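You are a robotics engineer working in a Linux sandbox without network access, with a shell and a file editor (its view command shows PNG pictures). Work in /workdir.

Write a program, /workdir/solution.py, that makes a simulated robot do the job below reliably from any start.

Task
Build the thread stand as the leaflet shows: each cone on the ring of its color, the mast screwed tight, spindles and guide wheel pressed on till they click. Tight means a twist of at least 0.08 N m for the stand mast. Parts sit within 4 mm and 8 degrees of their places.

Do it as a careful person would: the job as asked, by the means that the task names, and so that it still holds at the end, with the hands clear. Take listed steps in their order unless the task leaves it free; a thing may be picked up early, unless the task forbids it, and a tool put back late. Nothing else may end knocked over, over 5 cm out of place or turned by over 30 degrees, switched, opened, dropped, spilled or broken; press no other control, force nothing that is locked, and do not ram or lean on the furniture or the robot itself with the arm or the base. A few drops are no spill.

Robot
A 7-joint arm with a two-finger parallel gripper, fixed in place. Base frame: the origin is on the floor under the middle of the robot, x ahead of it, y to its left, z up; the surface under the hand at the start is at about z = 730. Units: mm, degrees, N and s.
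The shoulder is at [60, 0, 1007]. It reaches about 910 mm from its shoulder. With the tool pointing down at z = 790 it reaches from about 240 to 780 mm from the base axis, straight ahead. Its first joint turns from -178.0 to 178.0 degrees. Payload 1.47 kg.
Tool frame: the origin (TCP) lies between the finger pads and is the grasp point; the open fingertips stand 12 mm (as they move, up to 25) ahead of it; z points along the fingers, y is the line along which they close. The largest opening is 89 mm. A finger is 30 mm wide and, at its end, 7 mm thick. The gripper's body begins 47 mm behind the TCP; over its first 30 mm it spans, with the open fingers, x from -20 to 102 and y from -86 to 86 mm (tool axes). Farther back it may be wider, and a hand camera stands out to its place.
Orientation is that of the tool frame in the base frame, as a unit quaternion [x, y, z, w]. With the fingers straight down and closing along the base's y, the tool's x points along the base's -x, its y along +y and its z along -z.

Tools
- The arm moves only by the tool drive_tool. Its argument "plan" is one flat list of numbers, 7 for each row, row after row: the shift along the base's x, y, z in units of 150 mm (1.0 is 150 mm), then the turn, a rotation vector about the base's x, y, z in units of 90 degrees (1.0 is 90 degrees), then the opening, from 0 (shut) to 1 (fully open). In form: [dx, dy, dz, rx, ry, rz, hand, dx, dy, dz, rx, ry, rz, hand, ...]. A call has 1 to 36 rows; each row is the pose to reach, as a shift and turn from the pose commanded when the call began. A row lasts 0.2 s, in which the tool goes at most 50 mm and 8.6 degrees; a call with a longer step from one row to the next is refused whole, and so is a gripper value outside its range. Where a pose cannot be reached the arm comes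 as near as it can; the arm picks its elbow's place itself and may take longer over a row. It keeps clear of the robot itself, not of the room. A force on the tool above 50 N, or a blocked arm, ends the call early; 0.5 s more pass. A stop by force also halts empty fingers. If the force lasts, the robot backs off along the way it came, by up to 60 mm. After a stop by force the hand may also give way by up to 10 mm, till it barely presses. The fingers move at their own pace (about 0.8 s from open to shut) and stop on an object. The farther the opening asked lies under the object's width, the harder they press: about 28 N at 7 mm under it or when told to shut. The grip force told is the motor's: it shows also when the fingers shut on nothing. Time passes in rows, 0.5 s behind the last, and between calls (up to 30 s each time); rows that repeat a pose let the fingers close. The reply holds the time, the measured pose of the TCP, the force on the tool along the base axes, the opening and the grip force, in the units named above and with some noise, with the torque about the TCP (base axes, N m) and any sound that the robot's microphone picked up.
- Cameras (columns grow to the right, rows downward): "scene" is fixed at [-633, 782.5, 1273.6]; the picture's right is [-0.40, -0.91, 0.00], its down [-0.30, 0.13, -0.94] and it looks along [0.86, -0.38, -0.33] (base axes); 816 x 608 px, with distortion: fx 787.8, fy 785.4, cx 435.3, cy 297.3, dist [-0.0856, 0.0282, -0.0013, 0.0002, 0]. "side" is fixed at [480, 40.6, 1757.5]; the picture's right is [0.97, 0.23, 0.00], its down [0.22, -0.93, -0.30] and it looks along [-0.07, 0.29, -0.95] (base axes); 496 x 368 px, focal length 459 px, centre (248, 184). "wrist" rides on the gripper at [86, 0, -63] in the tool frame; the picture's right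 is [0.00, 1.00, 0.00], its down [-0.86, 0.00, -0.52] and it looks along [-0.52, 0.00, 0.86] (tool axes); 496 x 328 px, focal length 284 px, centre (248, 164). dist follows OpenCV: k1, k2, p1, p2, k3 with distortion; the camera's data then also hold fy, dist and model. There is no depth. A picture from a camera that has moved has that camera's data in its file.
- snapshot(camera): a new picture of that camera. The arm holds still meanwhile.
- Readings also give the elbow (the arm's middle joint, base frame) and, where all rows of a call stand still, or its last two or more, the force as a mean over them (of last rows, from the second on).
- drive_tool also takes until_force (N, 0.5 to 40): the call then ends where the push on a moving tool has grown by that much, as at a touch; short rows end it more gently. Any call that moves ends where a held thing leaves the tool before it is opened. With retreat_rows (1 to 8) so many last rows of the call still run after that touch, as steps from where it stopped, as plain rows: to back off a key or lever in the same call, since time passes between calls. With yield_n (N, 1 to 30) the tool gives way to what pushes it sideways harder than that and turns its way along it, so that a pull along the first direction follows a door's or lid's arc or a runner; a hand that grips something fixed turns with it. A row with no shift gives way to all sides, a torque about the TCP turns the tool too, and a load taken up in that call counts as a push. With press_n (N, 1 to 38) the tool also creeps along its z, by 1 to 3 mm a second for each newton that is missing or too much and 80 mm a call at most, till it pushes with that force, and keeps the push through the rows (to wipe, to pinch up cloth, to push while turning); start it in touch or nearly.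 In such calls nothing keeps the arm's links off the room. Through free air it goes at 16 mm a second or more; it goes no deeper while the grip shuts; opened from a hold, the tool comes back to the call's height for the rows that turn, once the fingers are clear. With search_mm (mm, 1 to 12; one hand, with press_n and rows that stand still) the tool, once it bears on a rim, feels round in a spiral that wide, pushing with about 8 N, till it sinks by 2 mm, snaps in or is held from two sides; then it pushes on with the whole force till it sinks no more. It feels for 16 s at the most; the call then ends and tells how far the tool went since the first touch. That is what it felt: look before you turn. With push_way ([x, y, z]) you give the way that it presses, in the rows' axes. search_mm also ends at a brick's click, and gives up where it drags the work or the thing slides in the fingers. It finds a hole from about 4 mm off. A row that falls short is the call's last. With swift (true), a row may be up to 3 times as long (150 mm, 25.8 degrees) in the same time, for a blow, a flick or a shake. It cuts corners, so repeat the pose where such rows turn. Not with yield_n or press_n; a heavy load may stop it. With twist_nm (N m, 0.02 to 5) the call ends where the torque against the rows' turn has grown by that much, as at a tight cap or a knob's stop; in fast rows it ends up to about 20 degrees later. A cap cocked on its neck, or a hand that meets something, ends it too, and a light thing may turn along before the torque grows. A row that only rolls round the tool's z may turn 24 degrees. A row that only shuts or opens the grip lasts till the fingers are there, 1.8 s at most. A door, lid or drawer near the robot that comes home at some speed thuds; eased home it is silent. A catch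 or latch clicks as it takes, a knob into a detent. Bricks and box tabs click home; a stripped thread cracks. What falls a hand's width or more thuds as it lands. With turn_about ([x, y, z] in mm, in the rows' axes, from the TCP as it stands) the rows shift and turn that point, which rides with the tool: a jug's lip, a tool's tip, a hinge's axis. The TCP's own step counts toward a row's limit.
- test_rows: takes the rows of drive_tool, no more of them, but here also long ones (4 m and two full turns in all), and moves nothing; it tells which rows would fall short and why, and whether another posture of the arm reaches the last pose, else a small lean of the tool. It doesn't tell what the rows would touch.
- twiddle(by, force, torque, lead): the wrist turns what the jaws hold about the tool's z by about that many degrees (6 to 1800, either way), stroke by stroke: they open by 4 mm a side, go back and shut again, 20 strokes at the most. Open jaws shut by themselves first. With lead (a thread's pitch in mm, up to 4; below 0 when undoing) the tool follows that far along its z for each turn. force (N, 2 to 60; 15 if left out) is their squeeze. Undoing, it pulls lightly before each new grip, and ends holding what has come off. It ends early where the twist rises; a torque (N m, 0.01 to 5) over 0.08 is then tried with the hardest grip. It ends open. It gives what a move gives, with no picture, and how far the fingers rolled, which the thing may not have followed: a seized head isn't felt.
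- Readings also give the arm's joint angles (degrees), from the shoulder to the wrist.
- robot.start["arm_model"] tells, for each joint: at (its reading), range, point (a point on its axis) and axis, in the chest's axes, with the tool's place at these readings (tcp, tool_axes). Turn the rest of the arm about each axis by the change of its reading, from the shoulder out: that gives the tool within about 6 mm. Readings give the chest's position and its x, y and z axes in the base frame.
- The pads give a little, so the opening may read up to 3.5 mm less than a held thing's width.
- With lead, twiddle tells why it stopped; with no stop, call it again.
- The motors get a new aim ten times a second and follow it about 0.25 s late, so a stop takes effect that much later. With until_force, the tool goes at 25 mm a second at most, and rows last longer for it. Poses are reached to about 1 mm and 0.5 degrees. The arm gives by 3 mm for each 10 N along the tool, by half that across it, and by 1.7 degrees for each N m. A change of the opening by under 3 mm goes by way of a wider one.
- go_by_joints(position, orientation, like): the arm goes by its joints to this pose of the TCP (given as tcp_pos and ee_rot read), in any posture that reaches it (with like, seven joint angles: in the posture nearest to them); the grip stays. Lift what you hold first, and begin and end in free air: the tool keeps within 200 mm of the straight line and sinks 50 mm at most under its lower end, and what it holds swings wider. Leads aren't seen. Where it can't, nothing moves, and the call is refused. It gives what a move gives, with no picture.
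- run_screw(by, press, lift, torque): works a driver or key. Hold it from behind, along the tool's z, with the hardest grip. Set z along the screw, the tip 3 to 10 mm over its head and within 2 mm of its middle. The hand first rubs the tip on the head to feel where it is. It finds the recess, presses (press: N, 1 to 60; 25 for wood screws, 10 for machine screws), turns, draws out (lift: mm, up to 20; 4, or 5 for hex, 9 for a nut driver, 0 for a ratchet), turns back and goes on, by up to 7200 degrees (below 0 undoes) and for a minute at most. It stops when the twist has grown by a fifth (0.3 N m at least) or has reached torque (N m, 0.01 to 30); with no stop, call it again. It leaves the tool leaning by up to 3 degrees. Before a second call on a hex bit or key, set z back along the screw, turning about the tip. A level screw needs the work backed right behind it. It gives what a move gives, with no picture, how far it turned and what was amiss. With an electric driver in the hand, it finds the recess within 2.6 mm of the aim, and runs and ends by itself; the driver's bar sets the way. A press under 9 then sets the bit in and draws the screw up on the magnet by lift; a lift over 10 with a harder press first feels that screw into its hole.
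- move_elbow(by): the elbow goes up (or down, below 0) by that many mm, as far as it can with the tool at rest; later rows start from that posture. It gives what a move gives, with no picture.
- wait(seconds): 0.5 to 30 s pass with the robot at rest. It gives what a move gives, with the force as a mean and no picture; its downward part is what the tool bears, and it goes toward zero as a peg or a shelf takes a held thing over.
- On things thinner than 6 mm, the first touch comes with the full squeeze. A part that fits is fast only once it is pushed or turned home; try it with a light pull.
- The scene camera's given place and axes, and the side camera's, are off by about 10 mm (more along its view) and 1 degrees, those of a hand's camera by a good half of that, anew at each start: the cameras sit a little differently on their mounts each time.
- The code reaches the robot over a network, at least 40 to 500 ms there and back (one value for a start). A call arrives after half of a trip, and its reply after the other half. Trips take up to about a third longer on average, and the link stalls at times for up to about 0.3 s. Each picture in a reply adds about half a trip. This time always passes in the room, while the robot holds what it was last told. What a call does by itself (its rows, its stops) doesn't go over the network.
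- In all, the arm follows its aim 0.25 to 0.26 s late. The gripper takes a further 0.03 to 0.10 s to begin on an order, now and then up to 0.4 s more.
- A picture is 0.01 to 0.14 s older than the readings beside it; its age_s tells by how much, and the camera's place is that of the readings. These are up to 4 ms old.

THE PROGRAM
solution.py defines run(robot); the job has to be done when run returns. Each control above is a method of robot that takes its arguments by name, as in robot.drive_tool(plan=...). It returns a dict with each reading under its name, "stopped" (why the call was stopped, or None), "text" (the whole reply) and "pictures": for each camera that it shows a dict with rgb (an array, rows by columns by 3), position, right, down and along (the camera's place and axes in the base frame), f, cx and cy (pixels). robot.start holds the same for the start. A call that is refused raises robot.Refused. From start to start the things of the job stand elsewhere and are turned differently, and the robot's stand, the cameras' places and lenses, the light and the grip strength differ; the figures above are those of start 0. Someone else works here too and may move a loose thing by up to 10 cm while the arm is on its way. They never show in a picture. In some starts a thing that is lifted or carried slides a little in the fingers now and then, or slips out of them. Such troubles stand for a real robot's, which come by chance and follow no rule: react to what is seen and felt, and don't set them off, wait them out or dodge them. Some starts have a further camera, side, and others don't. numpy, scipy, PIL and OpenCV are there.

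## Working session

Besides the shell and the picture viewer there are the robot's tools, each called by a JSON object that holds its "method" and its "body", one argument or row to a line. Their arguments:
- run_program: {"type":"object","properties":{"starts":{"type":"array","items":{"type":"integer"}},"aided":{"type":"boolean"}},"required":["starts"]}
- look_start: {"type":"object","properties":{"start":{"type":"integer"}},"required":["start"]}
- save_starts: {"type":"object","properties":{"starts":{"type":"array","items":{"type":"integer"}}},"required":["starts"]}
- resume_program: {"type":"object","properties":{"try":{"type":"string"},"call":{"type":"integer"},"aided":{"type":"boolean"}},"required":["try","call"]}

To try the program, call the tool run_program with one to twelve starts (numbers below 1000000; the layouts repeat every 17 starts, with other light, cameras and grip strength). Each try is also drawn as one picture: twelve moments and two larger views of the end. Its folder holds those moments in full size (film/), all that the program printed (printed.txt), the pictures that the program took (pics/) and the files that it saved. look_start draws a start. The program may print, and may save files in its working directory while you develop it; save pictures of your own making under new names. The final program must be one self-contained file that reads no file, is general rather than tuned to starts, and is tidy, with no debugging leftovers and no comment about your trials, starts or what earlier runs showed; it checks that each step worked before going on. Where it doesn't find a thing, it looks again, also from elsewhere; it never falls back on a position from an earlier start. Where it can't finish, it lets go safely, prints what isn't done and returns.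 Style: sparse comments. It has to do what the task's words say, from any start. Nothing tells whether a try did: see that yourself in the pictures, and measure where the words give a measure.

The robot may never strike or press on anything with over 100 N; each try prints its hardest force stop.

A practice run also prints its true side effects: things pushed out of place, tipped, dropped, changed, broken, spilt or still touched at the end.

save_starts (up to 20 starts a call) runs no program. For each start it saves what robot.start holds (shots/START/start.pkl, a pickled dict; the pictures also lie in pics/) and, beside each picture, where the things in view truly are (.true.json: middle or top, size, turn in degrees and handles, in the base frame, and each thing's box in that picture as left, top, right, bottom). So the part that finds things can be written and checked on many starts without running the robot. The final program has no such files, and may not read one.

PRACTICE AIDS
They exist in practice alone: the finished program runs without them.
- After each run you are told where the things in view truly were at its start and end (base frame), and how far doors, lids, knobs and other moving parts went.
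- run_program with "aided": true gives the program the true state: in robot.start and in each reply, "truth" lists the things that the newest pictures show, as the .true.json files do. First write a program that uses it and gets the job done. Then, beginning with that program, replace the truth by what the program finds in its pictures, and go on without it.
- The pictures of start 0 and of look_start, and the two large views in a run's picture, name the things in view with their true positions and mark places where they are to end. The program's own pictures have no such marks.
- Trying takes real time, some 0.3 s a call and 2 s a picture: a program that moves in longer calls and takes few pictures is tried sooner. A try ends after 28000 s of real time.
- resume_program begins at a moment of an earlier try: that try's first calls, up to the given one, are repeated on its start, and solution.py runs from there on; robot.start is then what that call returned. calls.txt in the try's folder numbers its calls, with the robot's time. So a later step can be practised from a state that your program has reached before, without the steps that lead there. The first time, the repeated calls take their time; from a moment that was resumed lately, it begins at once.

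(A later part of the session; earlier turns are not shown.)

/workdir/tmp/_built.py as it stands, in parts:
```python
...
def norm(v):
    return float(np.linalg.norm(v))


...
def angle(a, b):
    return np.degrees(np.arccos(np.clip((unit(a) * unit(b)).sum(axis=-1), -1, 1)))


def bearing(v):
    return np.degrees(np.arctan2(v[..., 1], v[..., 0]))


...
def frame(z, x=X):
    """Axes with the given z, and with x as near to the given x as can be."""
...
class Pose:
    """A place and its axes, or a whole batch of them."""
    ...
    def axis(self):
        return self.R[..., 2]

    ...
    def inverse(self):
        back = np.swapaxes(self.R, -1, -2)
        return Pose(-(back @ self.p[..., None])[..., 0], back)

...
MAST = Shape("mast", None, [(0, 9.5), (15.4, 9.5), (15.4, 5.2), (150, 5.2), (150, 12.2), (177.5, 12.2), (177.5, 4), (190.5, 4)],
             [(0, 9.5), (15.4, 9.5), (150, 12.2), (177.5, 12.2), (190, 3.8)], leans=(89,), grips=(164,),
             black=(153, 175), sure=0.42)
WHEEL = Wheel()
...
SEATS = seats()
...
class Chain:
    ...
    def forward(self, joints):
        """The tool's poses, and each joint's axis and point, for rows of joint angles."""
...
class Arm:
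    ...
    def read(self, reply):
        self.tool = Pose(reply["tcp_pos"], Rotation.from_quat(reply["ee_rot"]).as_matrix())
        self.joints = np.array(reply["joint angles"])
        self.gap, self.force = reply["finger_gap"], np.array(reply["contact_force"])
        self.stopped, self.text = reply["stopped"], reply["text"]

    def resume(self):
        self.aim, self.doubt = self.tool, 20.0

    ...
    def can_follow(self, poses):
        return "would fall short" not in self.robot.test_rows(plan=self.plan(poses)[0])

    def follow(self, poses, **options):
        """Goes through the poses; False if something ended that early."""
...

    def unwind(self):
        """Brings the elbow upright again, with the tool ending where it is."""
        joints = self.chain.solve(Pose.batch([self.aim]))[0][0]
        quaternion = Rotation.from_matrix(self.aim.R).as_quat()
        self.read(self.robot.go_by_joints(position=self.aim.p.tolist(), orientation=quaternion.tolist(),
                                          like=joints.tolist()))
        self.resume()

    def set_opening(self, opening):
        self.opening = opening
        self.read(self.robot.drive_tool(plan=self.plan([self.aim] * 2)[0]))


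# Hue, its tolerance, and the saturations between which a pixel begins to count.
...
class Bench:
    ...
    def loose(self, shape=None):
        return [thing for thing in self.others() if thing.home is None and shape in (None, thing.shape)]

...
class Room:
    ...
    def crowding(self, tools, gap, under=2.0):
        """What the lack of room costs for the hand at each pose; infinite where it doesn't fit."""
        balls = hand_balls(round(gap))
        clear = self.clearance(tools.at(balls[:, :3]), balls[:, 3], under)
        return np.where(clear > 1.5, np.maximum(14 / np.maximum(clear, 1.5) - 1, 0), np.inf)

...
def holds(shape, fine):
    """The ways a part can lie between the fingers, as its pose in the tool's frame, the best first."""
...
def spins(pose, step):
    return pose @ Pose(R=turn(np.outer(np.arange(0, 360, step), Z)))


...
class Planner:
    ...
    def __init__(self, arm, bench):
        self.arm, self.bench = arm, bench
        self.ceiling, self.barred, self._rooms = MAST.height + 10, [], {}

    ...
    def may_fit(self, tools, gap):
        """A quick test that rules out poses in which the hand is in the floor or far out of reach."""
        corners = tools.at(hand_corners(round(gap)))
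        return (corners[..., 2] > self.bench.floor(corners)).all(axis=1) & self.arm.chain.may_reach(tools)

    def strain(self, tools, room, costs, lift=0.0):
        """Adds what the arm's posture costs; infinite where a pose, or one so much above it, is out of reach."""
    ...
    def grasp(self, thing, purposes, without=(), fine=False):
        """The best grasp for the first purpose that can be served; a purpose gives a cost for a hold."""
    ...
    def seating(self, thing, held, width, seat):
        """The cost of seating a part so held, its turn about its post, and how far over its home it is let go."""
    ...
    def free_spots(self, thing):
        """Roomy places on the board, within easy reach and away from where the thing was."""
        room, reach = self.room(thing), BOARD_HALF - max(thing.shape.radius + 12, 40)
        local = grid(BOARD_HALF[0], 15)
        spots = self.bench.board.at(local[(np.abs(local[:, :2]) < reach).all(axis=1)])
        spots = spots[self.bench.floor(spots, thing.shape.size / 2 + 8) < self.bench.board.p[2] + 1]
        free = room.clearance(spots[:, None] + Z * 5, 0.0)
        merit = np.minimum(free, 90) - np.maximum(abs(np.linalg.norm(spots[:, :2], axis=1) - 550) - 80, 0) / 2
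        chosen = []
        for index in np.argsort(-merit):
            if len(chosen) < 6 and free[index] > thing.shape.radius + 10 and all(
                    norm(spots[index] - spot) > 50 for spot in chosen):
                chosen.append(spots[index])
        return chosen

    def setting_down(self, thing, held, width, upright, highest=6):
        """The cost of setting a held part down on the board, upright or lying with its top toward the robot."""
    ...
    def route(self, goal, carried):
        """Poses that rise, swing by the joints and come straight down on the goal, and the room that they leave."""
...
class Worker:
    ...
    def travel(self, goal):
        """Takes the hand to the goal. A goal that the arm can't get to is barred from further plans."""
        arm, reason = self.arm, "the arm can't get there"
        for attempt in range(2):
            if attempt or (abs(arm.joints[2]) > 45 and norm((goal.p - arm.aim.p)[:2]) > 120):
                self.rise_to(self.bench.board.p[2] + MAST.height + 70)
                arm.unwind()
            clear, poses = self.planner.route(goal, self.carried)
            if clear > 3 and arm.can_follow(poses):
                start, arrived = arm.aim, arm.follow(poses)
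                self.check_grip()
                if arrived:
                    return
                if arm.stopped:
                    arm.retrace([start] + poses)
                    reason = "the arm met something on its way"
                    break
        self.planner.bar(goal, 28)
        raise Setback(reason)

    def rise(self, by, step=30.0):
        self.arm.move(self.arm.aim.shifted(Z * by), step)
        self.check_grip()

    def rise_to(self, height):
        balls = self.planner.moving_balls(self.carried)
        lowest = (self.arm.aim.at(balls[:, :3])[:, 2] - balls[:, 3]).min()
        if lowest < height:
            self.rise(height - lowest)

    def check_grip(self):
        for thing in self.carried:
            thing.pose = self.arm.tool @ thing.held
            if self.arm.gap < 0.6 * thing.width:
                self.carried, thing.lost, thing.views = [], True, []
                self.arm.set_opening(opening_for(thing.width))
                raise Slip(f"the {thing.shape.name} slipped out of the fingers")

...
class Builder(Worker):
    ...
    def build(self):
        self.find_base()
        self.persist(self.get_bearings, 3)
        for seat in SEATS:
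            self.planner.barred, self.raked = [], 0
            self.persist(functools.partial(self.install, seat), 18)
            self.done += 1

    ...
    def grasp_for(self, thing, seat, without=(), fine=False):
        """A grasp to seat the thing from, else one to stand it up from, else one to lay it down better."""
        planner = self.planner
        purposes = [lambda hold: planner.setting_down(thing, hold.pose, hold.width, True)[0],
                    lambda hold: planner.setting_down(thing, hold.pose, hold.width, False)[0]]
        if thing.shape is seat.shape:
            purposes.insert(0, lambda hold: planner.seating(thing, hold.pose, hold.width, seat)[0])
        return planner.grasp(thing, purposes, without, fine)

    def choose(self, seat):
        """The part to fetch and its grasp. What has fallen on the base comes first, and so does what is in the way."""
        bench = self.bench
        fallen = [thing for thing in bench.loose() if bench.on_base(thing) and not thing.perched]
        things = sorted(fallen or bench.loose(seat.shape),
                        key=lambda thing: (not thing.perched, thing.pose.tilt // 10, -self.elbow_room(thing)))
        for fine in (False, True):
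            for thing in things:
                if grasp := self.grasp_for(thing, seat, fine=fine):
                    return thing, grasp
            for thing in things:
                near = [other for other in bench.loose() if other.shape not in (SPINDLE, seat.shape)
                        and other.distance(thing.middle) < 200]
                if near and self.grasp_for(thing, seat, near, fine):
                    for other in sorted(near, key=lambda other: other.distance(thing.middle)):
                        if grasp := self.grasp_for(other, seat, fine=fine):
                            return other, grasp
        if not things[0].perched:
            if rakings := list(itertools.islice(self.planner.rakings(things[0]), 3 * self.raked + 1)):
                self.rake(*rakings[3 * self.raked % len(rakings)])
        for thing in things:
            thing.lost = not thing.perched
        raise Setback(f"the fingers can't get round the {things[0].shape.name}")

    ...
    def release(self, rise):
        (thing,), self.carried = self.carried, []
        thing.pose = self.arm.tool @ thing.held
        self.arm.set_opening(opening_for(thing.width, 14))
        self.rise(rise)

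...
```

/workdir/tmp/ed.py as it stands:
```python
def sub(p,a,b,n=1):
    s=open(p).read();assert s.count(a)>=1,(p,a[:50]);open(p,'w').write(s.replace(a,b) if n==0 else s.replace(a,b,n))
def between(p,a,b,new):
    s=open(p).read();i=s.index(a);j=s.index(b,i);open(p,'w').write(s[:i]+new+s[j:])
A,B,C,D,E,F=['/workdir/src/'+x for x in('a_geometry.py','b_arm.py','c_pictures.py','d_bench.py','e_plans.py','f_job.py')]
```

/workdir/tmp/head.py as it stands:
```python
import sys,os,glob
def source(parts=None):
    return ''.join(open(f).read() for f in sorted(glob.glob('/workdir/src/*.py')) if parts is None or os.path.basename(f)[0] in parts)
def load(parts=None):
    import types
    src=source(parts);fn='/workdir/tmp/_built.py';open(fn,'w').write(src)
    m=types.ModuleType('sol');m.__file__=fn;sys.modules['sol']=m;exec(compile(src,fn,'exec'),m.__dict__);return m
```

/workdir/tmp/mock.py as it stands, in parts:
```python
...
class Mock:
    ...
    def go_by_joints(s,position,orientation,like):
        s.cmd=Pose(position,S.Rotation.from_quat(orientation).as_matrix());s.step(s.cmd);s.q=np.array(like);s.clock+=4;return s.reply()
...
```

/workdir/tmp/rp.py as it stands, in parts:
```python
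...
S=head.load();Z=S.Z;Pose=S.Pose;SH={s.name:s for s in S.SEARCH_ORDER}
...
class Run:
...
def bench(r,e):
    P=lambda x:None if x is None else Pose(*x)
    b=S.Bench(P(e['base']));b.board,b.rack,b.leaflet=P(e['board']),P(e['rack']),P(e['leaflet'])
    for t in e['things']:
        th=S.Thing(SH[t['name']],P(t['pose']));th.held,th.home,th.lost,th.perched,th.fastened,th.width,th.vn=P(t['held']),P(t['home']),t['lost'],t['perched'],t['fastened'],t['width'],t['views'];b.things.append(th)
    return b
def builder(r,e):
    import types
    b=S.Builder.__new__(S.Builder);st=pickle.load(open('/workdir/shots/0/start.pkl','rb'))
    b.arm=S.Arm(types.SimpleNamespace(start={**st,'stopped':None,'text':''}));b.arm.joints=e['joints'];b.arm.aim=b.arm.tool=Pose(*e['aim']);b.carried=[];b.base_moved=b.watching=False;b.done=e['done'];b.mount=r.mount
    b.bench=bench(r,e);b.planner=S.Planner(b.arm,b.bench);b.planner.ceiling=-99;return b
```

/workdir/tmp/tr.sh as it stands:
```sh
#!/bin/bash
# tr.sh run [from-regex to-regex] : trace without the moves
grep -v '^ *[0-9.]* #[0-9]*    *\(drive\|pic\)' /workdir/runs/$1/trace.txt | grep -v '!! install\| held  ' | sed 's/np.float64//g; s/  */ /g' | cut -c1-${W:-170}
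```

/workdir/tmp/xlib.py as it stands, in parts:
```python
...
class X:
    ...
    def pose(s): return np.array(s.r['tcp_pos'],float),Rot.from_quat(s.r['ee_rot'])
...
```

```bash
cd /workdir/tmp; export OMP_NUM_THREADS=1 OPENBLAS_NUM_THREADS=1; cat > t35.py <<'EOF'
from rp import *
import time
r=Run('020_start52')
e=[e for e in r.ev['list'] if e['kind']=='choose' and e['call']>160][0]
b=builder(r,e);seat=S.SEATS[e['done']];P=b.planner
th=b.bench.loose(S.SPINDLE)[0]
room=P.room(th)
turns=S.spins(Pose(th.pose.p,S.frame(th.pose.axis,Z)),15)
for fine in (False,True):
  under=1. if fine else 2.
  for h in S.holds(S.SPINDLE,fine):
    lean=round(np.degrees(np.arctan2(h.pose.axis[0],-h.pose.axis[2])))
    if not 45<=abs(lean)<=90: continue
    tools=turns@h.pose.inverse();tools=tools[P.may_fit(tools,h.width)]
    if not len(tools): continue
    c=room.crowding(tools,h.width,under);c2=room.crowding(tools,h.width+10,under)
    s=P.strain(tools,room,c+c2,40)
    if np.isfinite(c+c2).any() and (lean not in(-90,-85,-80,85,80)): print(fine,lean,h.pose.p.round(),round(h.cost,1),len(tools),c.min().round(1),c2.min().round(1),s.min().round(1),round(P.seating(th,h.pose,h.width,seat)[0],1))
EOF
python3 t35.py | head -60
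```

```text
False -75 [67.  0. 43.] 9.4 1 0.0 0.0 2.3 inf
False -75 [43.  0. 36.] 9.9 1 0.0 0.0 2.1 inf
False 90 [-112.    0.   22.] 13.5 1 0.0 0.0 inf 6.7
False 90 [-80.   0.  22.] 14.0 1 0.0 0.0 inf inf
False 75 [-67.   0.  43.] 14.4 1 0.0 0.0 inf 5.2
False 90 [-55.   0.  22.] 14.5 3 0.0 0.0 inf inf
False 90 [-102.    0.   22.] 14.9 1 0.0 0.0 inf 10.2
False 90 [-122.    0.   22.] 14.9 1 0.0 0.0 inf 4.8
False 75 [-43.   0.  36.] 14.9 1 0.0 0.0 inf inf
False 90 [-70.   0.  22.] 15.4 1 0.0 0.0 inf inf
False 90 [-90.   0.  22.] 15.4 1 0.0 0.0 inf inf
False 90 [-45.   0.  22.] 15.9 3 0.0 0.0 inf inf
False 90 [-65.   0.  22.] 15.9 1 0.0 0.0 inf inf
True -45 [46.  0. 79.] 7.6 1 0.0 0.0 1.8 1.6
True -50 [50.  0. 74.] 7.9 1 0.0 0.0 1.6 1.7
True -45 [ 68.   0. 103.] 8.1 1 0.0 0.0 inf 1.6
True -45 [28.  0. 61.] 8.1 1 0.0 0.0 1.8 1.6
True -55 [55.  0. 68.] 8.2 1 0.0 0.0 1.4 1.8
True -50 [75.  0. 96.] 8.4 1 0.0 0.0 1.7 1.7
True -50 [31.  0. 58.] 8.4 1 0.0 0.0 1.6 1.7
True -45 [46.  0. 80.] 8.6 1 0.0 0.0 1.8 1.6
True -60 [58.  0. 62.] 8.6 1 0.0 0.0 1.7 2.0
True -55 [34.  0. 54.] 8.7 1 0.0 0.0 1.4 1.8
True -50 [50.  0. 75.] 8.9 1 0.0 0.0 1.6 1.7
True -65 [62.  0. 56.] 8.9 1 0.0 0.0 2.3 2.1
True -45 [28.  0. 63.] 9.1 1 0.0 0.0 1.8 1.6
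True -60 [37.  0. 50.] 9.1 1 0.0 0.0 1.9 inf
True -55 [55.  0. 70.] 9.2 1 0.0 0.0 1.4 1.8
True -70 [64.  0. 50.] 9.2 1 0.0 0.0 2.9 inf
True -75 [47.  0. 36.] 9.4 1 0.0 0.0 2.1 inf
True -50 [31.  0. 59.] 9.4 1 0.0 0.0 1.6 1.7
True -65 [39.  0. 45.] 9.4 1 0.0 0.0 2.5 inf
True -70 [69.  0. 51.] 9.5 1 0.0 0.0 2.9 inf
True -60 [58.  0. 64.] 9.6 1 0.0 0.0 1.7 2.0
True -75 [66.  0. 43.] 9.6 1 0.0 0.0 2.2 inf
True -65 [44.  0. 47.] 9.7 1 0.0 0.0 2.5 inf
True -55 [34.  0. 55.] 9.7 1 0.0 0.0 1.4 1.9
True -70 [41.  0. 41.] 9.7 1 0.0 0.0 2.9 inf
True -75 [71.  0. 44.] 9.9 1 0.0 0.0 2.3 inf
True -65 [62.  0. 58.] 9.9 1 0.0 0.0 2.3 2.1
True -70 [46.  0. 43.] 10.0 1 0.0 0.0 2.9 inf
True -60 [37.  0. 51.] 10.1 3 0.0 0.0 1.9 inf
True -75 [42.  0. 36.] 10.1 1 0.0 0.0 2.1 inf
True -70 [64.  0. 51.] 10.2 3 0.0 0.0 2.9 inf
True -75 [47.  0. 38.] 10.4 1 0.0 0.0 2.1 inf
True -65 [39.  0. 47.] 10.4 3 0.0 0.0 2.5 inf
True -75 [66.  0. 44.] 10.6 3 0.0 0.0 2.2 inf
True -70 [41.  0. 43.] 10.7 3 0.0 0.0 2.9 inf
True -75 [42.  0. 38.] 11.1 3 0.0 0.0 2.1 inf
True 50 [-50.   0.  74.] 12.9 1 0.0 0.0 inf 2.8
True 55 [-55.   0.  68.] 13.2 1 0.0 0.0 inf 3.1
True 65 [-91.   0.  70.] 13.4 1 0.0 0.0 inf 3.4
True 50 [-75.   0.  96.] 13.4 1 0.0 0.0 inf 2.3
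True 50 [-31.   0.  58.] 13.4 1 0.0 0.0 inf 3.0
True -65 [91.  0. 70.] 13.4 1 0.0 0.0 2.1 2.1
True 90 [-112.    0.   22.] 13.5 1 0.0 0.0 inf 6.7
True 60 [-58.   0.  62.] 13.6 1 0.0 0.0 inf 3.3
True 55 [-81.   0.  88.] 13.7 1 0.0 0.0 inf 2.9
True 55 [-34.   0.  54.] 13.7 1 0.0 0.0 inf 3.2
True -55 [81.  0. 88.] 13.7 1 0.0 0.0 1.5 1.8
```

```bash
cd /workdir/tmp; cat > e40.py <<'EOF'
from ed import *
between(B,'    def unwind(self):','    def set_opening','''    def assume(self, joints):
        """Goes by the joints to the posture with those angles."""
        pose = self.chain.forward(joints[None])[0][0]
        quaternion = Rotation.from_matrix(pose.R).as_quat()
        self.read(self.robot.go_by_joints(position=pose.p.tolist(), orientation=quaternion.tolist(), like=joints.tolist()))
        self.resume()

''')
sub(F,'''                self.rise_to(self.bench.board.p[2] + MAST.height + 70)
                arm.unwind()
''','''                self.unwind()
''')
sub(F,'''    def rise(self, by, step=30.0):''','''    def unwind(self):
        """Brings the elbow upright again, high over the base, where that hardly swings the tool."""
        arm = self.arm
        joints = np.array([bearing(self.bench.base.p - arm.chain.shoulder), 10, 0, 70, 0, 100, 0])
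        self.rise_to(self.bench.board.p[2] + MAST.height + 70)
        clear, poses = self.planner.route(arm.chain.forward(joints[None])[0][0], self.carried)
        if clear > 3 and arm.can_follow(poses):
            arm.follow(poses)
        with contextlib.suppress(self.robot.Refused):
            arm.assume(joints)
        self.check_grip()

    def rise(self, by, step=30.0):''')
between(F,'''        planner = self.planner
        purposes = [lambda''','''    def choose(self, seat):''','''        planner, wanted = self.planner, thing.shape is seat.shape
        purposes = [lambda hold: planner.seating(thing, hold.pose, hold.width, seat)[0],
                    lambda hold: planner.setting_down(thing, hold.pose, hold.width, True)[0],
                    lambda hold: planner.setting_down(thing, hold.pose, hold.width, False)[0]]
        return planner.grasp(thing, purposes[:2 + fine] if wanted else purposes[1:], without, fine)

''')
sub(E,'''        self.ceiling, self.barred, self._rooms = MAST.height + 10, [], {}''','''        self.ceiling, self.barred, self.used_spots, self._rooms = MAST.height + 10, [], [], {}''')
sub(E,'''"""Roomy places on the board, within easy reach and away from where the thing was."""''','''"""Roomy places on the board, within easy reach and away from those that were used lately."""''')
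sub(E,'''norm(spots[index] - spot) > 50 for spot in chosen):''','''norm((spots[index] - spot)[:2]) > 50 for spot in chosen + self.used_spots[-2:]):''')
sub(F,'''self.planner.barred, self.raked = [], 0''','''self.planner.barred, self.planner.used_spots, self.raked = [], [], 0''')
sub(F,'''        self.check_grip()
        self.release(70)
''','''        self.check_grip()
        self.release(70)
        self.planner.used_spots.append(thing.middle)
''')
EOF
python3 e40.py; cd ..; grep -n "unwind" tmp/*.py | grep -v "^tmp/e[0-9]" | head; W=200 tmp/tr.sh 020_start47 | sed -n 183,240p; grep -n "rake" runs/020_start47/trace.txt | cut -c1-200 | sed -n 20,70p
```

```text
tmp/_built.py:511:    def unwind(self):
tmp/_built.py:1417:                arm.unwind()
tmp/solution_013.py:472:    def unwind(self):
tmp/solution_013.py:1284:                self.arm.unwind()
tmp/survey_x.py:27:    if not can or abs(arm.joints[2])>20: print('unwind',can,arm.joints);arm.unwind(P[i],q[i]);arm.move(P[i])
1279.3 #586 !! choose Setback the fingers can't get round the mast
1281.3 #587 ==== install 15 mast
1281.3 #587 LOST mast [570.1 308.8 762.1] tilt 85.9@143
1295.2 #596 identify ['mast'] {} False [('retainer', '[385.9 386.2 856.0] tilt 0.0@0', 0.66)]
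1295.2 #596 identify ['mast'] {'fallen': True} True [('mast', '[604.7 339.6 759.0] tilt 83.9@163', (0.44))]
1345.5 #602 !! choose Setback the fingers can't get round the mast
1347.5 #603 ==== install 15 mast
1347.5 #603 LOST mast [604.7 339.6 759.0] tilt 83.9@163
1361.1 #609 go_by 0 unwind<travel<look<seek [572.1, 389.5, 1026.4] F [0.7, 0.4, -0.3] gap 0.0 J3 -1 J7 -58 
1369.2 #615 identify ['mast'] {} False [('retainer', '[385.9 386.2 856.0] tilt 0.0@0', 0.66)]
1369.2 #615 identify ['mast'] {'fallen': True} True [('mast', '[605.0 339.5 759.9] tilt 84.6@163', (0.48))]
1419.2 #621 !! choose Setback the fingers can't get round the mast
1421.2 #622 ==== install 15 mast
1421.2 #622 LOST mast [605.0 339.5 759.9] tilt 84.6@163
1434.0 #631 identify ['mast'] {} False [('retainer', '[385.9 386.2 856.0] tilt 0.0@0', 0.66)]
1434.0 #631 identify ['mast'] {'fallen': True} True [('mast', '[604.7 339.0 759.9] tilt 84.9@163', (0.48))]
1483.9 #637 !! choose Setback the fingers can't get round the mast
1485.9 #638 ==== install 15 mast
1485.9 #638 LOST mast [604.7 339.0 759.9] tilt 84.9@163
1498.9 #647 identify ['mast'] {} False [('retainer', '[385.9 386.2 856.0] tilt 0.0@0', 0.66)]
1498.9 #647 identify ['mast'] {'fallen': True} True [('mast', '[604.9 338.3 760.2] tilt 84.7@162', (0.47))]
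1548.7 #653 !! choose Setback the fingers can't get round the mast
1550.8 #654 ==== install 15 mast
1550.8 #654 LOST mast [604.9 338.3 760.2] tilt 84.7@162
1563.6 #663 identify ['mast'] {} False [('retainer', '[385.9 386.2 856.0] tilt 0.0@0', 0.66)]
1563.6 #663 identify ['mast'] {'fallen': True} True [('mast', '[604.7 337.3 760.2] tilt 84.8@162', (0.47))]
1613.5 #669 !! choose Setback the fingers can't get round the mast
1615.5 #670 ==== install 15 mast
1615.5 #670 LOST mast [604.7 337.3 760.2] tilt 84.8@162
1628.5 #679 identify ['mast'] {} False [('retainer', '[385.9 386.2 856.0] tilt 0.0@0', 0.66)]
1628.5 #679 identify ['mast'] {'fallen': True} True [('mast', '[604.6 335.6 759.7] tilt 84.7@161', (0.47))]
1678.5 #685 !! choose Setback the fingers can't get round the mast
1680.6 #686 ==== install 15 mast
1680.6 #686 LOST mast [604.6 335.6 759.7] tilt 84.7@161
1698.3 #696 identify ['mast'] {} False [('retainer', '[385.9 386.2 856.0] tilt 0.0@0', 0.66)]
1698.3 #696 identify ['mast'] {'fallen': True} True [('mast', '[604.1 334.5 759.8] tilt 84.7@161', (0.46))]
1745.0 #702 !! choose Setback the fingers can't get round the mast
1747.1 #703 ==== install 15 mast
1747.1 #703 LOST mast [604.1 334.5 759.8] tilt 84.7@161
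1760.8 #712 identify ['mast'] {} False [('retainer', '[385.9 386.2 856.0] tilt 0.0@0', 0.66)]
1760.8 #712 identify ['mast'] {'fallen': True} True [('mast', '[619.1 307.4 758.5] tilt 84.3@155', (0.43))]
1810.3 #718 !! choose Setback the fingers can't get round the mast
1812.4 #719 ==== install 15 mast
1812.4 #719 LOST mast [619.1 307.4 758.5] tilt 84.3@155
1829.4 #729 identify ['mast'] {} False [('retainer', '[385.9 386.2 856.0] tilt 0.0@0', 0.66)]
1829.4 #729 identify ['mast'] {'fallen': True} True [('mast', '[658.9 288.0 750.4] tilt 81.4@156', (0.47))]
1862.2 #732 inspected mast [658.8 288.1 750.4] tilt 81.4@156 mid [572.7 326.1 764.8]
1872.3 #737 picked mast cost 18.9 width 24.4 gap 24.6 tool tilt 8 [153.4 0.0 22.2] lean -90.2
1878.5 #740 measured [153.3 1.2 22.1] lean -90.2
1902.3 #751 confirm False lift 5.4 lost False
1902.3 #751 installed False
1902.3 #751 ==== install 15 mast
1916.6 #757 picked mast cost 1.4 width 24.4 gap 24.8 tool tilt 0 [-0.4 -0.0 175.5] lean 0.1
1920.0 #760 measured [-0.1 -0.1 175.6] lean -0.0
1992.2 #766 twidd 0 {'by': 1440, 'force': 15, 'torque': 0.15, 'lead': (1.25)} twiddle<screw<deliver<install [441.0, 370.2, 942.3] F [0.6, 0.6, 0.9] gap 37.4 J3 85 J7 162 
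2026.8 #767 twidd 0 {'by': 1440, 'force': 15, 'torque': 0.15, 'lead': (1.25)} twiddle<screw<deliver<install [440.8, 370.2, 941.8] F [-0.2, 0.2, 0.0] gap 37.4 J3 103 J7 18 the twist at the wrist rose t
2029.9 #770 confirm True lift 1.0 lost False
2029.9 #770 installed True
644:1274.1 #584    drive 5 {'until_force': 5} follow<lower<rake<choose [410.8, 445.3, 795.4] F [-0.6, 0.0, 0.0] gap 0.0 J3 15 J7 58  
645:1277.3 #585    drive 13 {'until_force': 7} follow<move<rake<choose [427.0, 417.6, 797.4] F [0.5, 0.9, 2.6] gap 0.0 J3 18 J7 59 stopped in row 11: the force on the tool changed by as much as was as
646:1279.3 #586    drive 6  follow<move<rise<rake [427.3, 418.5, 835.5] F [0.2, 0.0, -0.6] gap 0.0 J3 18 J7 57  
660:1331.3 #598    drive 22  follow<travel<rake<choose [460.8, 372.8, 845.4] F [1.0, -0.1, 0.0] gap 0.0 J3 29 J7 141  
661:1334.0 #599    drive 5 {'until_force': 5} follow<lower<rake<choose [456.7, 370.5, 809.2] F [0.7, 0.4, 0.6] gap 0.0 J3 29 J7 139  
662:1336.4 #600    drive 8 {'press_n': 5} press<rake<choose<fetch [456.5, 370.9, 804.6] F [-0.9, -1.1, 3.5] gap 0.0 J3 29 J7 139  
663:1343.4 #601    drive 31 {'press_n': 5} follow<rake<choose<fetch [495.6, 347.7, 791.5] F [-0.7, -0.7, 0.8] gap 0.0 J3 27 J7 139  
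664:1345.5 #602    drive 6  follow<move<rise<rake [495.0, 347.7, 831.4] F [0.1, 0.6, 0.2] gap 0.0 J3 27 J7 141  
681:1405.0 #617    drive 20  follow<travel<rake<choose [457.4, 373.4, 845.6] F [0.4, 0.2, -0.3] gap 0.0 J3 9 J7 -45  
682:1407.8 #618    drive 5 {'until_force': 5} follow<lower<rake<choose [457.6, 372.1, 808.2] F [0.4, -1.0, -0.7] gap 0.0 J3 7 J7 -48  
683:1410.2 #619    drive 8 {'press_n': 5} press<rake<choose<fetch [457.0, 372.8, 805.5] F [-1.4, -1.4, 5.6] gap 0.0 J3 7 J7 -48  
684:1417.2 #620    drive 31 {'press_n': 5} follow<rake<choose<fetch [495.6, 349.4, 792.7] F [-0.7, 0.6, 3.2] gap 0.0 J3 7 J7 -47  
685:1419.2 #621    drive 6  follow<move<rise<rake [497.8, 350.4, 832.0] F [-0.6, 0.0, -0.9] gap 0.0 J3 7 J7 -45  
699:1469.7 #633    drive 20  follow<travel<rake<choose [457.6, 371.2, 843.4] F [-0.5, -0.3, -0.1] gap 0.0 J3 7 J7 -46  
700:1472.4 #634    drive 5 {'until_force': 5} follow<lower<rake<choose [458.5, 371.8, 808.0] F [0.1, 0.0, -0.9] gap 0.0 J3 7 J7 -48  
701:1474.8 #635    drive 8 {'press_n': 5} press<rake<choose<fetch [458.4, 372.1, 805.3] F [-1.7, -0.5, 4.9] gap 0.0 J3 8 J7 -48  
702:1481.9 #636    drive 31 {'press_n': 5} follow<rake<choose<fetch [497.4, 349.0, 792.8] F [-0.8, -0.6, 4.4] gap 0.0 J3 7 J7 -47  
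703:1483.9 #637    drive 6  follow<move<rise<rake [497.4, 348.7, 831.7] F [-0.4, -0.7, -0.4] gap 0.0 J3 8 J7 -45  
717:1534.6 #649    drive 20  follow<travel<rake<choose [458.7, 372.4, 844.1] F [-0.5, -0.2, 0.4] gap 0.0 J3 8 J7 -45  
718:1537.2 #650    drive 5 {'until_force': 5} follow<lower<rake<choose [458.2, 372.0, 809.3] F [-0.1, 0.2, 0.7] gap 0.0 J3 8 J7 -47  
719:1539.7 #651    drive 8 {'press_n': 5} press<rake<choose<fetch [458.0, 372.1, 805.3] F [-1.6, -0.8, 5.0] gap 0.0 J3 8 J7 -48  
720:1546.7 #652    drive 31 {'press_n': 5} follow<rake<choose<fetch [496.6, 350.6, 793.5] F [-0.9, 1.3, 4.6] gap 0.0 J3 8 J7 -47  
721:1548.7 #653    drive 6  follow<move<rise<rake [496.9, 349.2, 831.2] F [0.5, -0.1, -1.1] gap 0.0 J3 9 J7 -45  
735:1599.2 #665    drive 20  follow<travel<rake<choose [458.1, 373.1, 846.6] F [-0.7, 0.9, 0.6] gap 0.0 J3 11 J7 -44  
736:1601.9 #666    drive 5 {'until_force': 5} follow<lower<rake<choose [457.2, 371.4, 807.3] F [0.5, 0.9, 0.8] gap 0.0 J3 10 J7 -47  
737:1604.3 #667    drive 8 {'press_n': 5} press<rake<choose<fetch [457.3, 371.3, 805.1] F [-1.9, -1.2, 6.1] gap 0.0 J3 10 J7 -47  
738:1611.4 #668    drive 31 {'press_n': 5} follow<rake<choose<fetch [496.5, 349.4, 793.3] F [-1.4, 0.7, 4.5] gap 0.0 J3 10 J7 -46  
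739:1613.5 #669    drive 6  follow<move<rise<rake [497.6, 348.8, 832.1] F [0.6, 0.4, 0.3] gap 0.0 J3 11 J7 -44  
753:1664.4 #681    drive 21  follow<travel<rake<choose [457.8, 372.9, 843.3] F [0.1, 0.3, 0.4] gap 0.0 J3 -7 J7 129  
754:1667.0 #682    drive 5 {'until_force': 5} follow<lower<rake<choose [458.8, 371.7, 808.7] F [-0.1, 0.5, 0.7] gap 0.0 J3 -7 J7 127  
755:1669.4 #683    drive 8 {'press_n': 5} press<rake<choose<fetch [458.8, 371.7, 805.3] F [-1.0, -0.6, 3.2] gap 0.0 J3 -7 J7 127  
756:1676.5 #684    drive 31 {'press_n': 5} follow<rake<choose<fetch [497.2, 350.2, 793.6] F [-2.2, 1.4, 4.5] gap 0.0 J3 -6 J7 128  
757:1678.5 #685    drive 6  follow<move<rise<rake [497.9, 349.3, 831.8] F [-0.1, -0.7, 0.2] gap 0.0 J3 -6 J7 130  
772:1733.3 #698    drive 17  follow<travel<rake<choose [425.2, 404.5, 843.9] F [-0.4, -1.0, -0.1] gap 0.0 J3 6 J7 50  
773:1735.9 #699    drive 5 {'until_force': 5} follow<lower<rake<choose [428.6, 403.9, 807.5] F [0.0, -0.5, -0.1] gap 0.0 J3 6 J7 52  
774:1738.3 #700    drive 8 {'press_n': 5} press<rake<choose<fetch [427.5, 405.6, 804.4] F [-1.5, 0.6, 5.0] gap 0.0 J3 6 J7 52  
775:1743.0 #701    drive 19 {'press_n': 5} follow<rake<choose<fetch [447.8, 385.0, 802.6] F [-0.6, 0.6, 2.7] gap 0.0 J3 5 J7 52  
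776:1745.0 #702    drive 6  follow<move<rise<rake [448.5, 383.2, 841.9] F [0.9, 0.5, -0.2] gap 0.0 J3 5 J7 49  
790:1796.1 #714    drive 18  follow<travel<rake<choose [471.4, 369.4, 850.8] F [0.5, -0.3, 0.0] gap 0.0 J3 11 J7 134  
791:1798.7 #715    drive 5 {'until_force': 5} follow<lower<rake<choose [470.9, 368.8, 815.0] F [0.4, 1.2, -0.5] gap 0.0 J3 11 J7 132  
792:1801.2 #716    drive 8 {'press_n': 5} press<rake<choose<fetch [471.1, 369.4, 808.8] F [-1.0, -0.1, 5.8] gap 0.0 J3 11 J7 132  
793:1808.3 #717    drive 31 {'press_n': 5} follow<rake<choose<fetch [509.9, 346.8, 809.1] F [-1.4, 0.2, 5.4] gap 0.0 J3 9 J7 130  
794:1810.3 #718    drive 6  follow<move<rise<rake [510.3, 346.2, 847.8] F [-1.6, 0.2, -1.1] gap 0.0 J3 9 J7 131  
```

```bash
cd /workdir; W=200 tmp/tr.sh 020_start48 | grep -n "install\b\|!!\|DROPPED\|identify\|picked\|SET DOWN\|RELOC" | sed -n 30,80p;  grep -n "rake" runs/020_start48/trace.txt | cut -c1-220
```

```text
88: 407.3 #247 ==== install 6 cone holder
90: 419.2 #256 identify ['cone holder'] {} True [('cone holder', '[314.6 530.6 761.0] tilt 0.0@-63', 0.74)]
92: 440.3 #264 picked cone holder cost 6.1 width 25.1 gap 25.4 tool tilt 15 [7.3 -0.0 49.9] lean -14.9
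96: 453.4 #273 ==== install 7 cone holder
98: 465.9 #281 picked cone holder cost 2.1 width 27.1 gap 27.7 tool tilt 0 [0.2 0.0 39.4] lean 0.1
99: 465.9 #284 DROPPED cone holder row 12 of 17 [282.0, 479.2, 946.2] 0.0
101: 474.0 #286 ==== install 7 cone holder
103: 483.7 #295 identify ['cone holder'] {} True [('cone holder', '[250.7 507.7 771.4] tilt 15.2@-56', (0.47))]
105: 508.0 #305 picked cone holder cost 6.3 width 26.0 gap 26.2 tool tilt 13 [-7.4 0.0 45.4] lean 15.0
109: 523.3 #316 ==== install 8 cone holder
111: 537.1 #325 picked cone holder cost 2.6 width 26.0 gap 26.5 tool tilt 0 [0.1 0.0 45.5] lean 0.2
115: 552.1 #335 ==== install 9 blue cone
117: 564.6 #343 picked blue cone cost 1.3 width 46.3 gap 46.4 tool tilt 0 [0.0 0.0 68.1] lean 0.0
121: 581.6 #354 ==== install 10 green cone
123: 596.7 #362 picked green cone cost 4.6 width 46.6 gap 46.6 tool tilt 14 [-14.7 -0.0 66.0] lean 15.1
127: 612.1 #371 ==== install 11 gold cone
129: 628.1 #380 picked gold cone cost 8.0 width 45.7 gap 45.3 tool tilt 33 [-41.6 -0.0 57.0] lean 45.0
130: 628.1 #383 DROPPED gold cone row 16 of 16 [275.7, 481.4, 972.4] 0.3
133: 648.5 #394 ==== install 11 gold cone
135: 659.9 #403 identify ['gold cone'] {} False [('cone holder', '[351.1 421.2 771.0] tilt 0.0@0', (0.47))]
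136: 659.9 #403 identify ['gold cone'] {'fallen': True} False [('cone holder', '[351.1 421.2 771.0] tilt 0.0@0', (0.47))]
137: 700.3 #439 identify ['gold cone'] {} True [('gold cone', '[309.5 734.6 759.4] tilt 98.0@-36', 0.57)]
138: 722.1 #445 !! choose Setback the fingers can't get round the gold cone
139: 723.9 #446 ==== install 11 gold cone
141: 735.9 #455 identify ['gold cone'] {} True [('gold cone', '[339.4 711.0 759.4] tilt 98.0@-37', 0.6)]
142: 761.3 #461 !! choose Setback the fingers can't get round the gold cone
143: 763.1 #462 ==== install 11 gold cone
145: 775.3 #471 identify ['gold cone'] {} True [('gold cone', '[365.6 686.7 759.4] tilt 98.0@-35', 0.61)]
146: 801.0 #477 !! choose Setback the fingers can't get round the gold cone
147: 802.7 #478 ==== install 11 gold cone
149: 815.0 #487 identify ['gold cone'] {} True [('gold cone', '[338.6 686.7 759.4] tilt 98.0@-21', 0.56)]
151: 833.7 #495 picked gold cone cost 18.2 width 55.6 gap 55.6 tool tilt 16 [11.2 -0.0 19.9] lean -90.1
153: 845.9 #503 SET DOWN gold cone [25.2 653.9 770.5] tilt 98.0@-89
155: 845.9 #503 ==== install 11 gold cone
157: 861.6 #512 picked gold cone cost 8.5 width 45.7 gap 46.3 tool tilt 53 [40.7 -0.0 56.6] lean -44.7
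161: 881.8 #522 ==== install 12 retainer
163: 896.8 #530 picked retainer cost 3.7 width 26.6 gap 26.9 tool tilt 0 [9.4 0.0 27.7] lean 0.1
167: 910.3 #540 ==== install 13 retainer
169: 924.8 #548 picked retainer cost 6.4 width 26.6 gap 26.8 tool tilt 19 [-1.3 0.0 28.9] lean 15.2
170: 929.5 #550 go_by 0 unwind<travel<deliver<install [527.3, 137.2, 1034.9] F [-1.0, -0.8, -0.4] gap 26.8 J3 0 J7 50 
171: 929.5 #553 DROPPED retainer row 3 of 18 [504.2, 212.2, 1028.2] 0.0
173: 935.6 #555 ==== install 13 retainer
175: 947.2 #564 identify ['retainer'] {} True [('retainer', '[505.0 202.2 741.0] tilt 0.0@88', 0.74)]
177: 959.4 #573 picked retainer cost 2.1 width 26.6 gap 26.9 tool tilt 0 [0.3 -0.0 26.4] lean 0.3
181: 971.8 #582 ==== install 14 retainer
183: 985.4 #590 picked retainer cost 10.0 width 26.6 gap 26.8 tool tilt 13 [12.5 0.0 28.2] lean -29.9
187: 998.6 #599 ==== install 15 mast
188:1002.6 #601 go_by 0 unwind<travel<fetch<install [278.8, 494.6, 1030.2] F [0.0, 0.6, 0.0] gap 41.8 J3 2 J7 -66 
190:1017.6 #611 picked mast cost 0.5 width 24.4 gap 24.9 tool tilt 0 [0.3 -0.0 175.0] lean -0.1
192:1087.4 #617 twidd 0 {'by': 1440, 'force': 15, 'torque': 0.15, 'lead': (1.25)} twiddle<screw<deliver<install [336.3, 476.6, 942.7] F [0.1, -0.3, -0.1] gap 37.8 J3 1 J7 165 
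193:1129.7 #618 twidd 0 {'by': 1440, 'force': 15, 'torque': 0.15, 'lead': (1.25)} twiddle<screw<deliver<install [335.9, 477.4, 942.8] F [-0.3, 0.3, -0.4] gap 37.8 J3 14 J7 81 the twist at the wrist rose t
476: 709.0 #441    drive 7  follow<travel<rake<choose [320.5, 725.2, 850.8] F [-0.4, -1.3, 0.3] gap 0.2 J3 -37 J7 72  
477: 711.5 #442    drive 5 {'until_force': 5} follow<lower<rake<choose [320.8, 727.0, 812.9] F [-0.5, 0.1, -0.4] gap 0.2 J3 -40 J7 71  
478: 713.7 #443    drive 8 {'press_n': 5} press<rake<choose<fetch [321.9, 727.2, 809.4] F [2.2, -0.1, 3.5] gap 0.2 J3 -39 J7 70  
479: 720.3 #444    drive 30 {'press_n': 5} follow<rake<choose<fetch [341.8, 690.1, 807.5] F [-1.4, 2.0, 4.9] gap 0.2 J3 -39 J7 62  
480: 722.1 #445    drive 6  follow<move<rise<rake [344.9, 687.6, 844.3] F [-0.2, 0.3, -0.3] gap 0.2 J3 -40 J7 63  
493: 748.0 #457    drive 9  follow<travel<rake<choose [333.7, 700.4, 851.7] F [0.0, 0.3, 0.0] gap 0.2 J3 -41 J7 65  
494: 750.5 #458    drive 5 {'until_force': 5} follow<lower<rake<choose [333.3, 701.2, 811.9] F [0.4, 0.0, -0.2] gap 0.2 J3 -39 J7 65  
495: 752.7 #459    drive 8 {'press_n': 5} press<rake<choose<fetch [333.8, 702.1, 809.5] F [-0.3, -0.7, 4.0] gap 0.2 J3 -39 J7 65  
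496: 759.5 #460    drive 31 {'press_n': 5} follow<rake<choose<fetch [345.4, 657.5, 798.6] F [0.4, 0.2, 0.0] gap 0.2 J3 -39 J7 57  
497: 761.3 #461    drive 6  follow<move<rise<rake [344.4, 656.3, 839.7] F [-0.3, -1.1, 0.2] gap 0.2 J3 -40 J7 59  
510: 787.9 #473    drive 10  follow<travel<rake<choose [395.3, 678.3, 850.3] F [0.0, 0.3, -0.4] gap 0.2 J3 -43 J7 78  
511: 790.4 #474    drive 5 {'until_force': 5} follow<lower<rake<choose [394.4, 679.6, 811.7] F [-0.5, 0.2, 0.1] gap 0.2 J3 -41 J7 77  
512: 792.5 #475    drive 8 {'press_n': 5} press<rake<choose<fetch [395.1, 681.0, 806.8] F [1.3, -0.1, 4.2] gap 0.2 J3 -41 J7 77  
513: 799.2 #476    drive 30 {'press_n': 5} follow<rake<choose<fetch [353.1, 693.5, 805.5] F [3.8, 3.2, 4.3] gap 0.2 J3 -41 J7 80  
514: 801.0 #477    drive 6  follow<move<rise<rake [350.7, 691.0, 840.7] F [-0.4, -0.4, -0.1] gap 0.2 J3 -42 J7 81  
```

```bash
cd /workdir/tmp; export OMP_NUM_THREADS=1 OPENBLAS_NUM_THREADS=1; grep -n "RELOC\|^.*base \[" ../runs/020_start48/trace.txt | cut -c1-200; python3 - <<'EOF'
from ed import *
sub(A,"leans=(89,), grips=(164,),","leans=(89,),")
sub(A,"             black=(153, 175), sure=0.42)","             grips=(164, 125, 85, 45), black=(153, 175), sure=0.42)")
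EOF
cat > t36.py <<'EOF'
from rp import *
import time,sys
r=Run(sys.argv[1])
for call in map(int,sys.argv[2:]):
    e=[e for e in r.ev['list'] if e['kind']=='choose' and e['call']>=call][0]
    b=builder(r,e);seat=S.SEATS[e['done']];b.raked=0
    b.rake=lambda *a:print('rake',a[1],a[2])
    t=time.time()
    try:
        th,g=b.choose(seat);h=g.tool.inverse()@th.pose
        print(e['call'],th.shape.name,'cost %.1f'%g.cost,'tilt %d'%S.angle(g.tool.axis,-Z),h.p,'lean',round(np.degrees(np.arctan2(h.axis[0],-h.axis[2]))),'seat',b.planner.seating(th,h,g.width,seat)[0] if th.shape is seat.shape else None,'up',b.planner.setting_down(th,h,g.width,True)[0])
    except S.Setback as x: print(e['call'],x)
    print('  %.0f s'%(time.time()-t))
EOF
python3 t36.py 020_start47 118 580 596; python3 t36.py 020_start52 143 160; python3 t36.py 020_start48 439 487
```

```text
1:   3.1 #2    drive 7  follow<travel<look<find_base [281.8, 489.1, 1094.2] F [0.4, 0.1, -0.3] gap 0.1 J3 4 J7 -114  
10:  22.0 #13 calibrated [-5.6  0.7  7.2] [0.73 0.14 0.3 ] base [336.0 477.2 761.0] tilt 0.0@0 yaw 44.8
29:  47.9 #40 calibrated [-5.7  1.6  7.7] [0.74 0.31 0.19] base [336.1 477.2 761.0] tilt 0.0@0 yaw 44.9
36:  89.5 #47 calibrated [-6.3  1.9  7.6] [0.67 0.36 0.15] base [336.1 477.2 761.0] tilt 0.0@0 yaw 45.0
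37:  89.5 #47 base [336.1 477.2 761.0] tilt 0.0@0 yaw 45.0 board [321.9 462.8 741.0] tilt 0.0@-169 yaw -45.0 leaflet [450.5 636.4 735.0] tilt 60.0@-131
705:1313.1 #645    drive 11  follow<travel<look<relocate_base [282.1, 400.5, 956.6] F [0.1, 0.2, 0.0] gap 0.0 J3 29 J7 -75  
707:1318.1 #648    drive 20  follow<travel<look<relocate_base [314.8, 404.1, 963.7] F [0.4, -0.3, 0.4] gap 0.0 J3 54 J7 37  
709:1318.1 #649 RELOCATED base [336.6 477.2 761.0] tilt 0.0@-168 yaw 23.3
rake [22.5 39.   0. ] False
118 the fingers can't get round the spindle
  10 s
581 mast cost 12.0 tilt 9 [44.8  0.  18.3] lean -95 seat inf up inf
  11 s
596 mast cost 21.8 tilt 17 [-43.5   0.   33.9] lean 75 seat inf up 3.197284354074358
  4 s
143 retainer cost 1.5 tilt 0 [ 0.   0.  27.2] lean 0 seat None up 0.23189581611950766
  5 s
175 spindle cost 11.1 tilt 46 [45.6  0.  78.8] lean -45 seat 1.5923333333333334 up inf
  6 s
rake [ 22.5 -39.    0. ] True
439 the fingers can't get round the gold cone
  8 s
487 gold cone cost 20.2 tilt 23 [-10.7   0.   22.9] lean 80 seat 3.4295504671030153 up inf
  10 s
```

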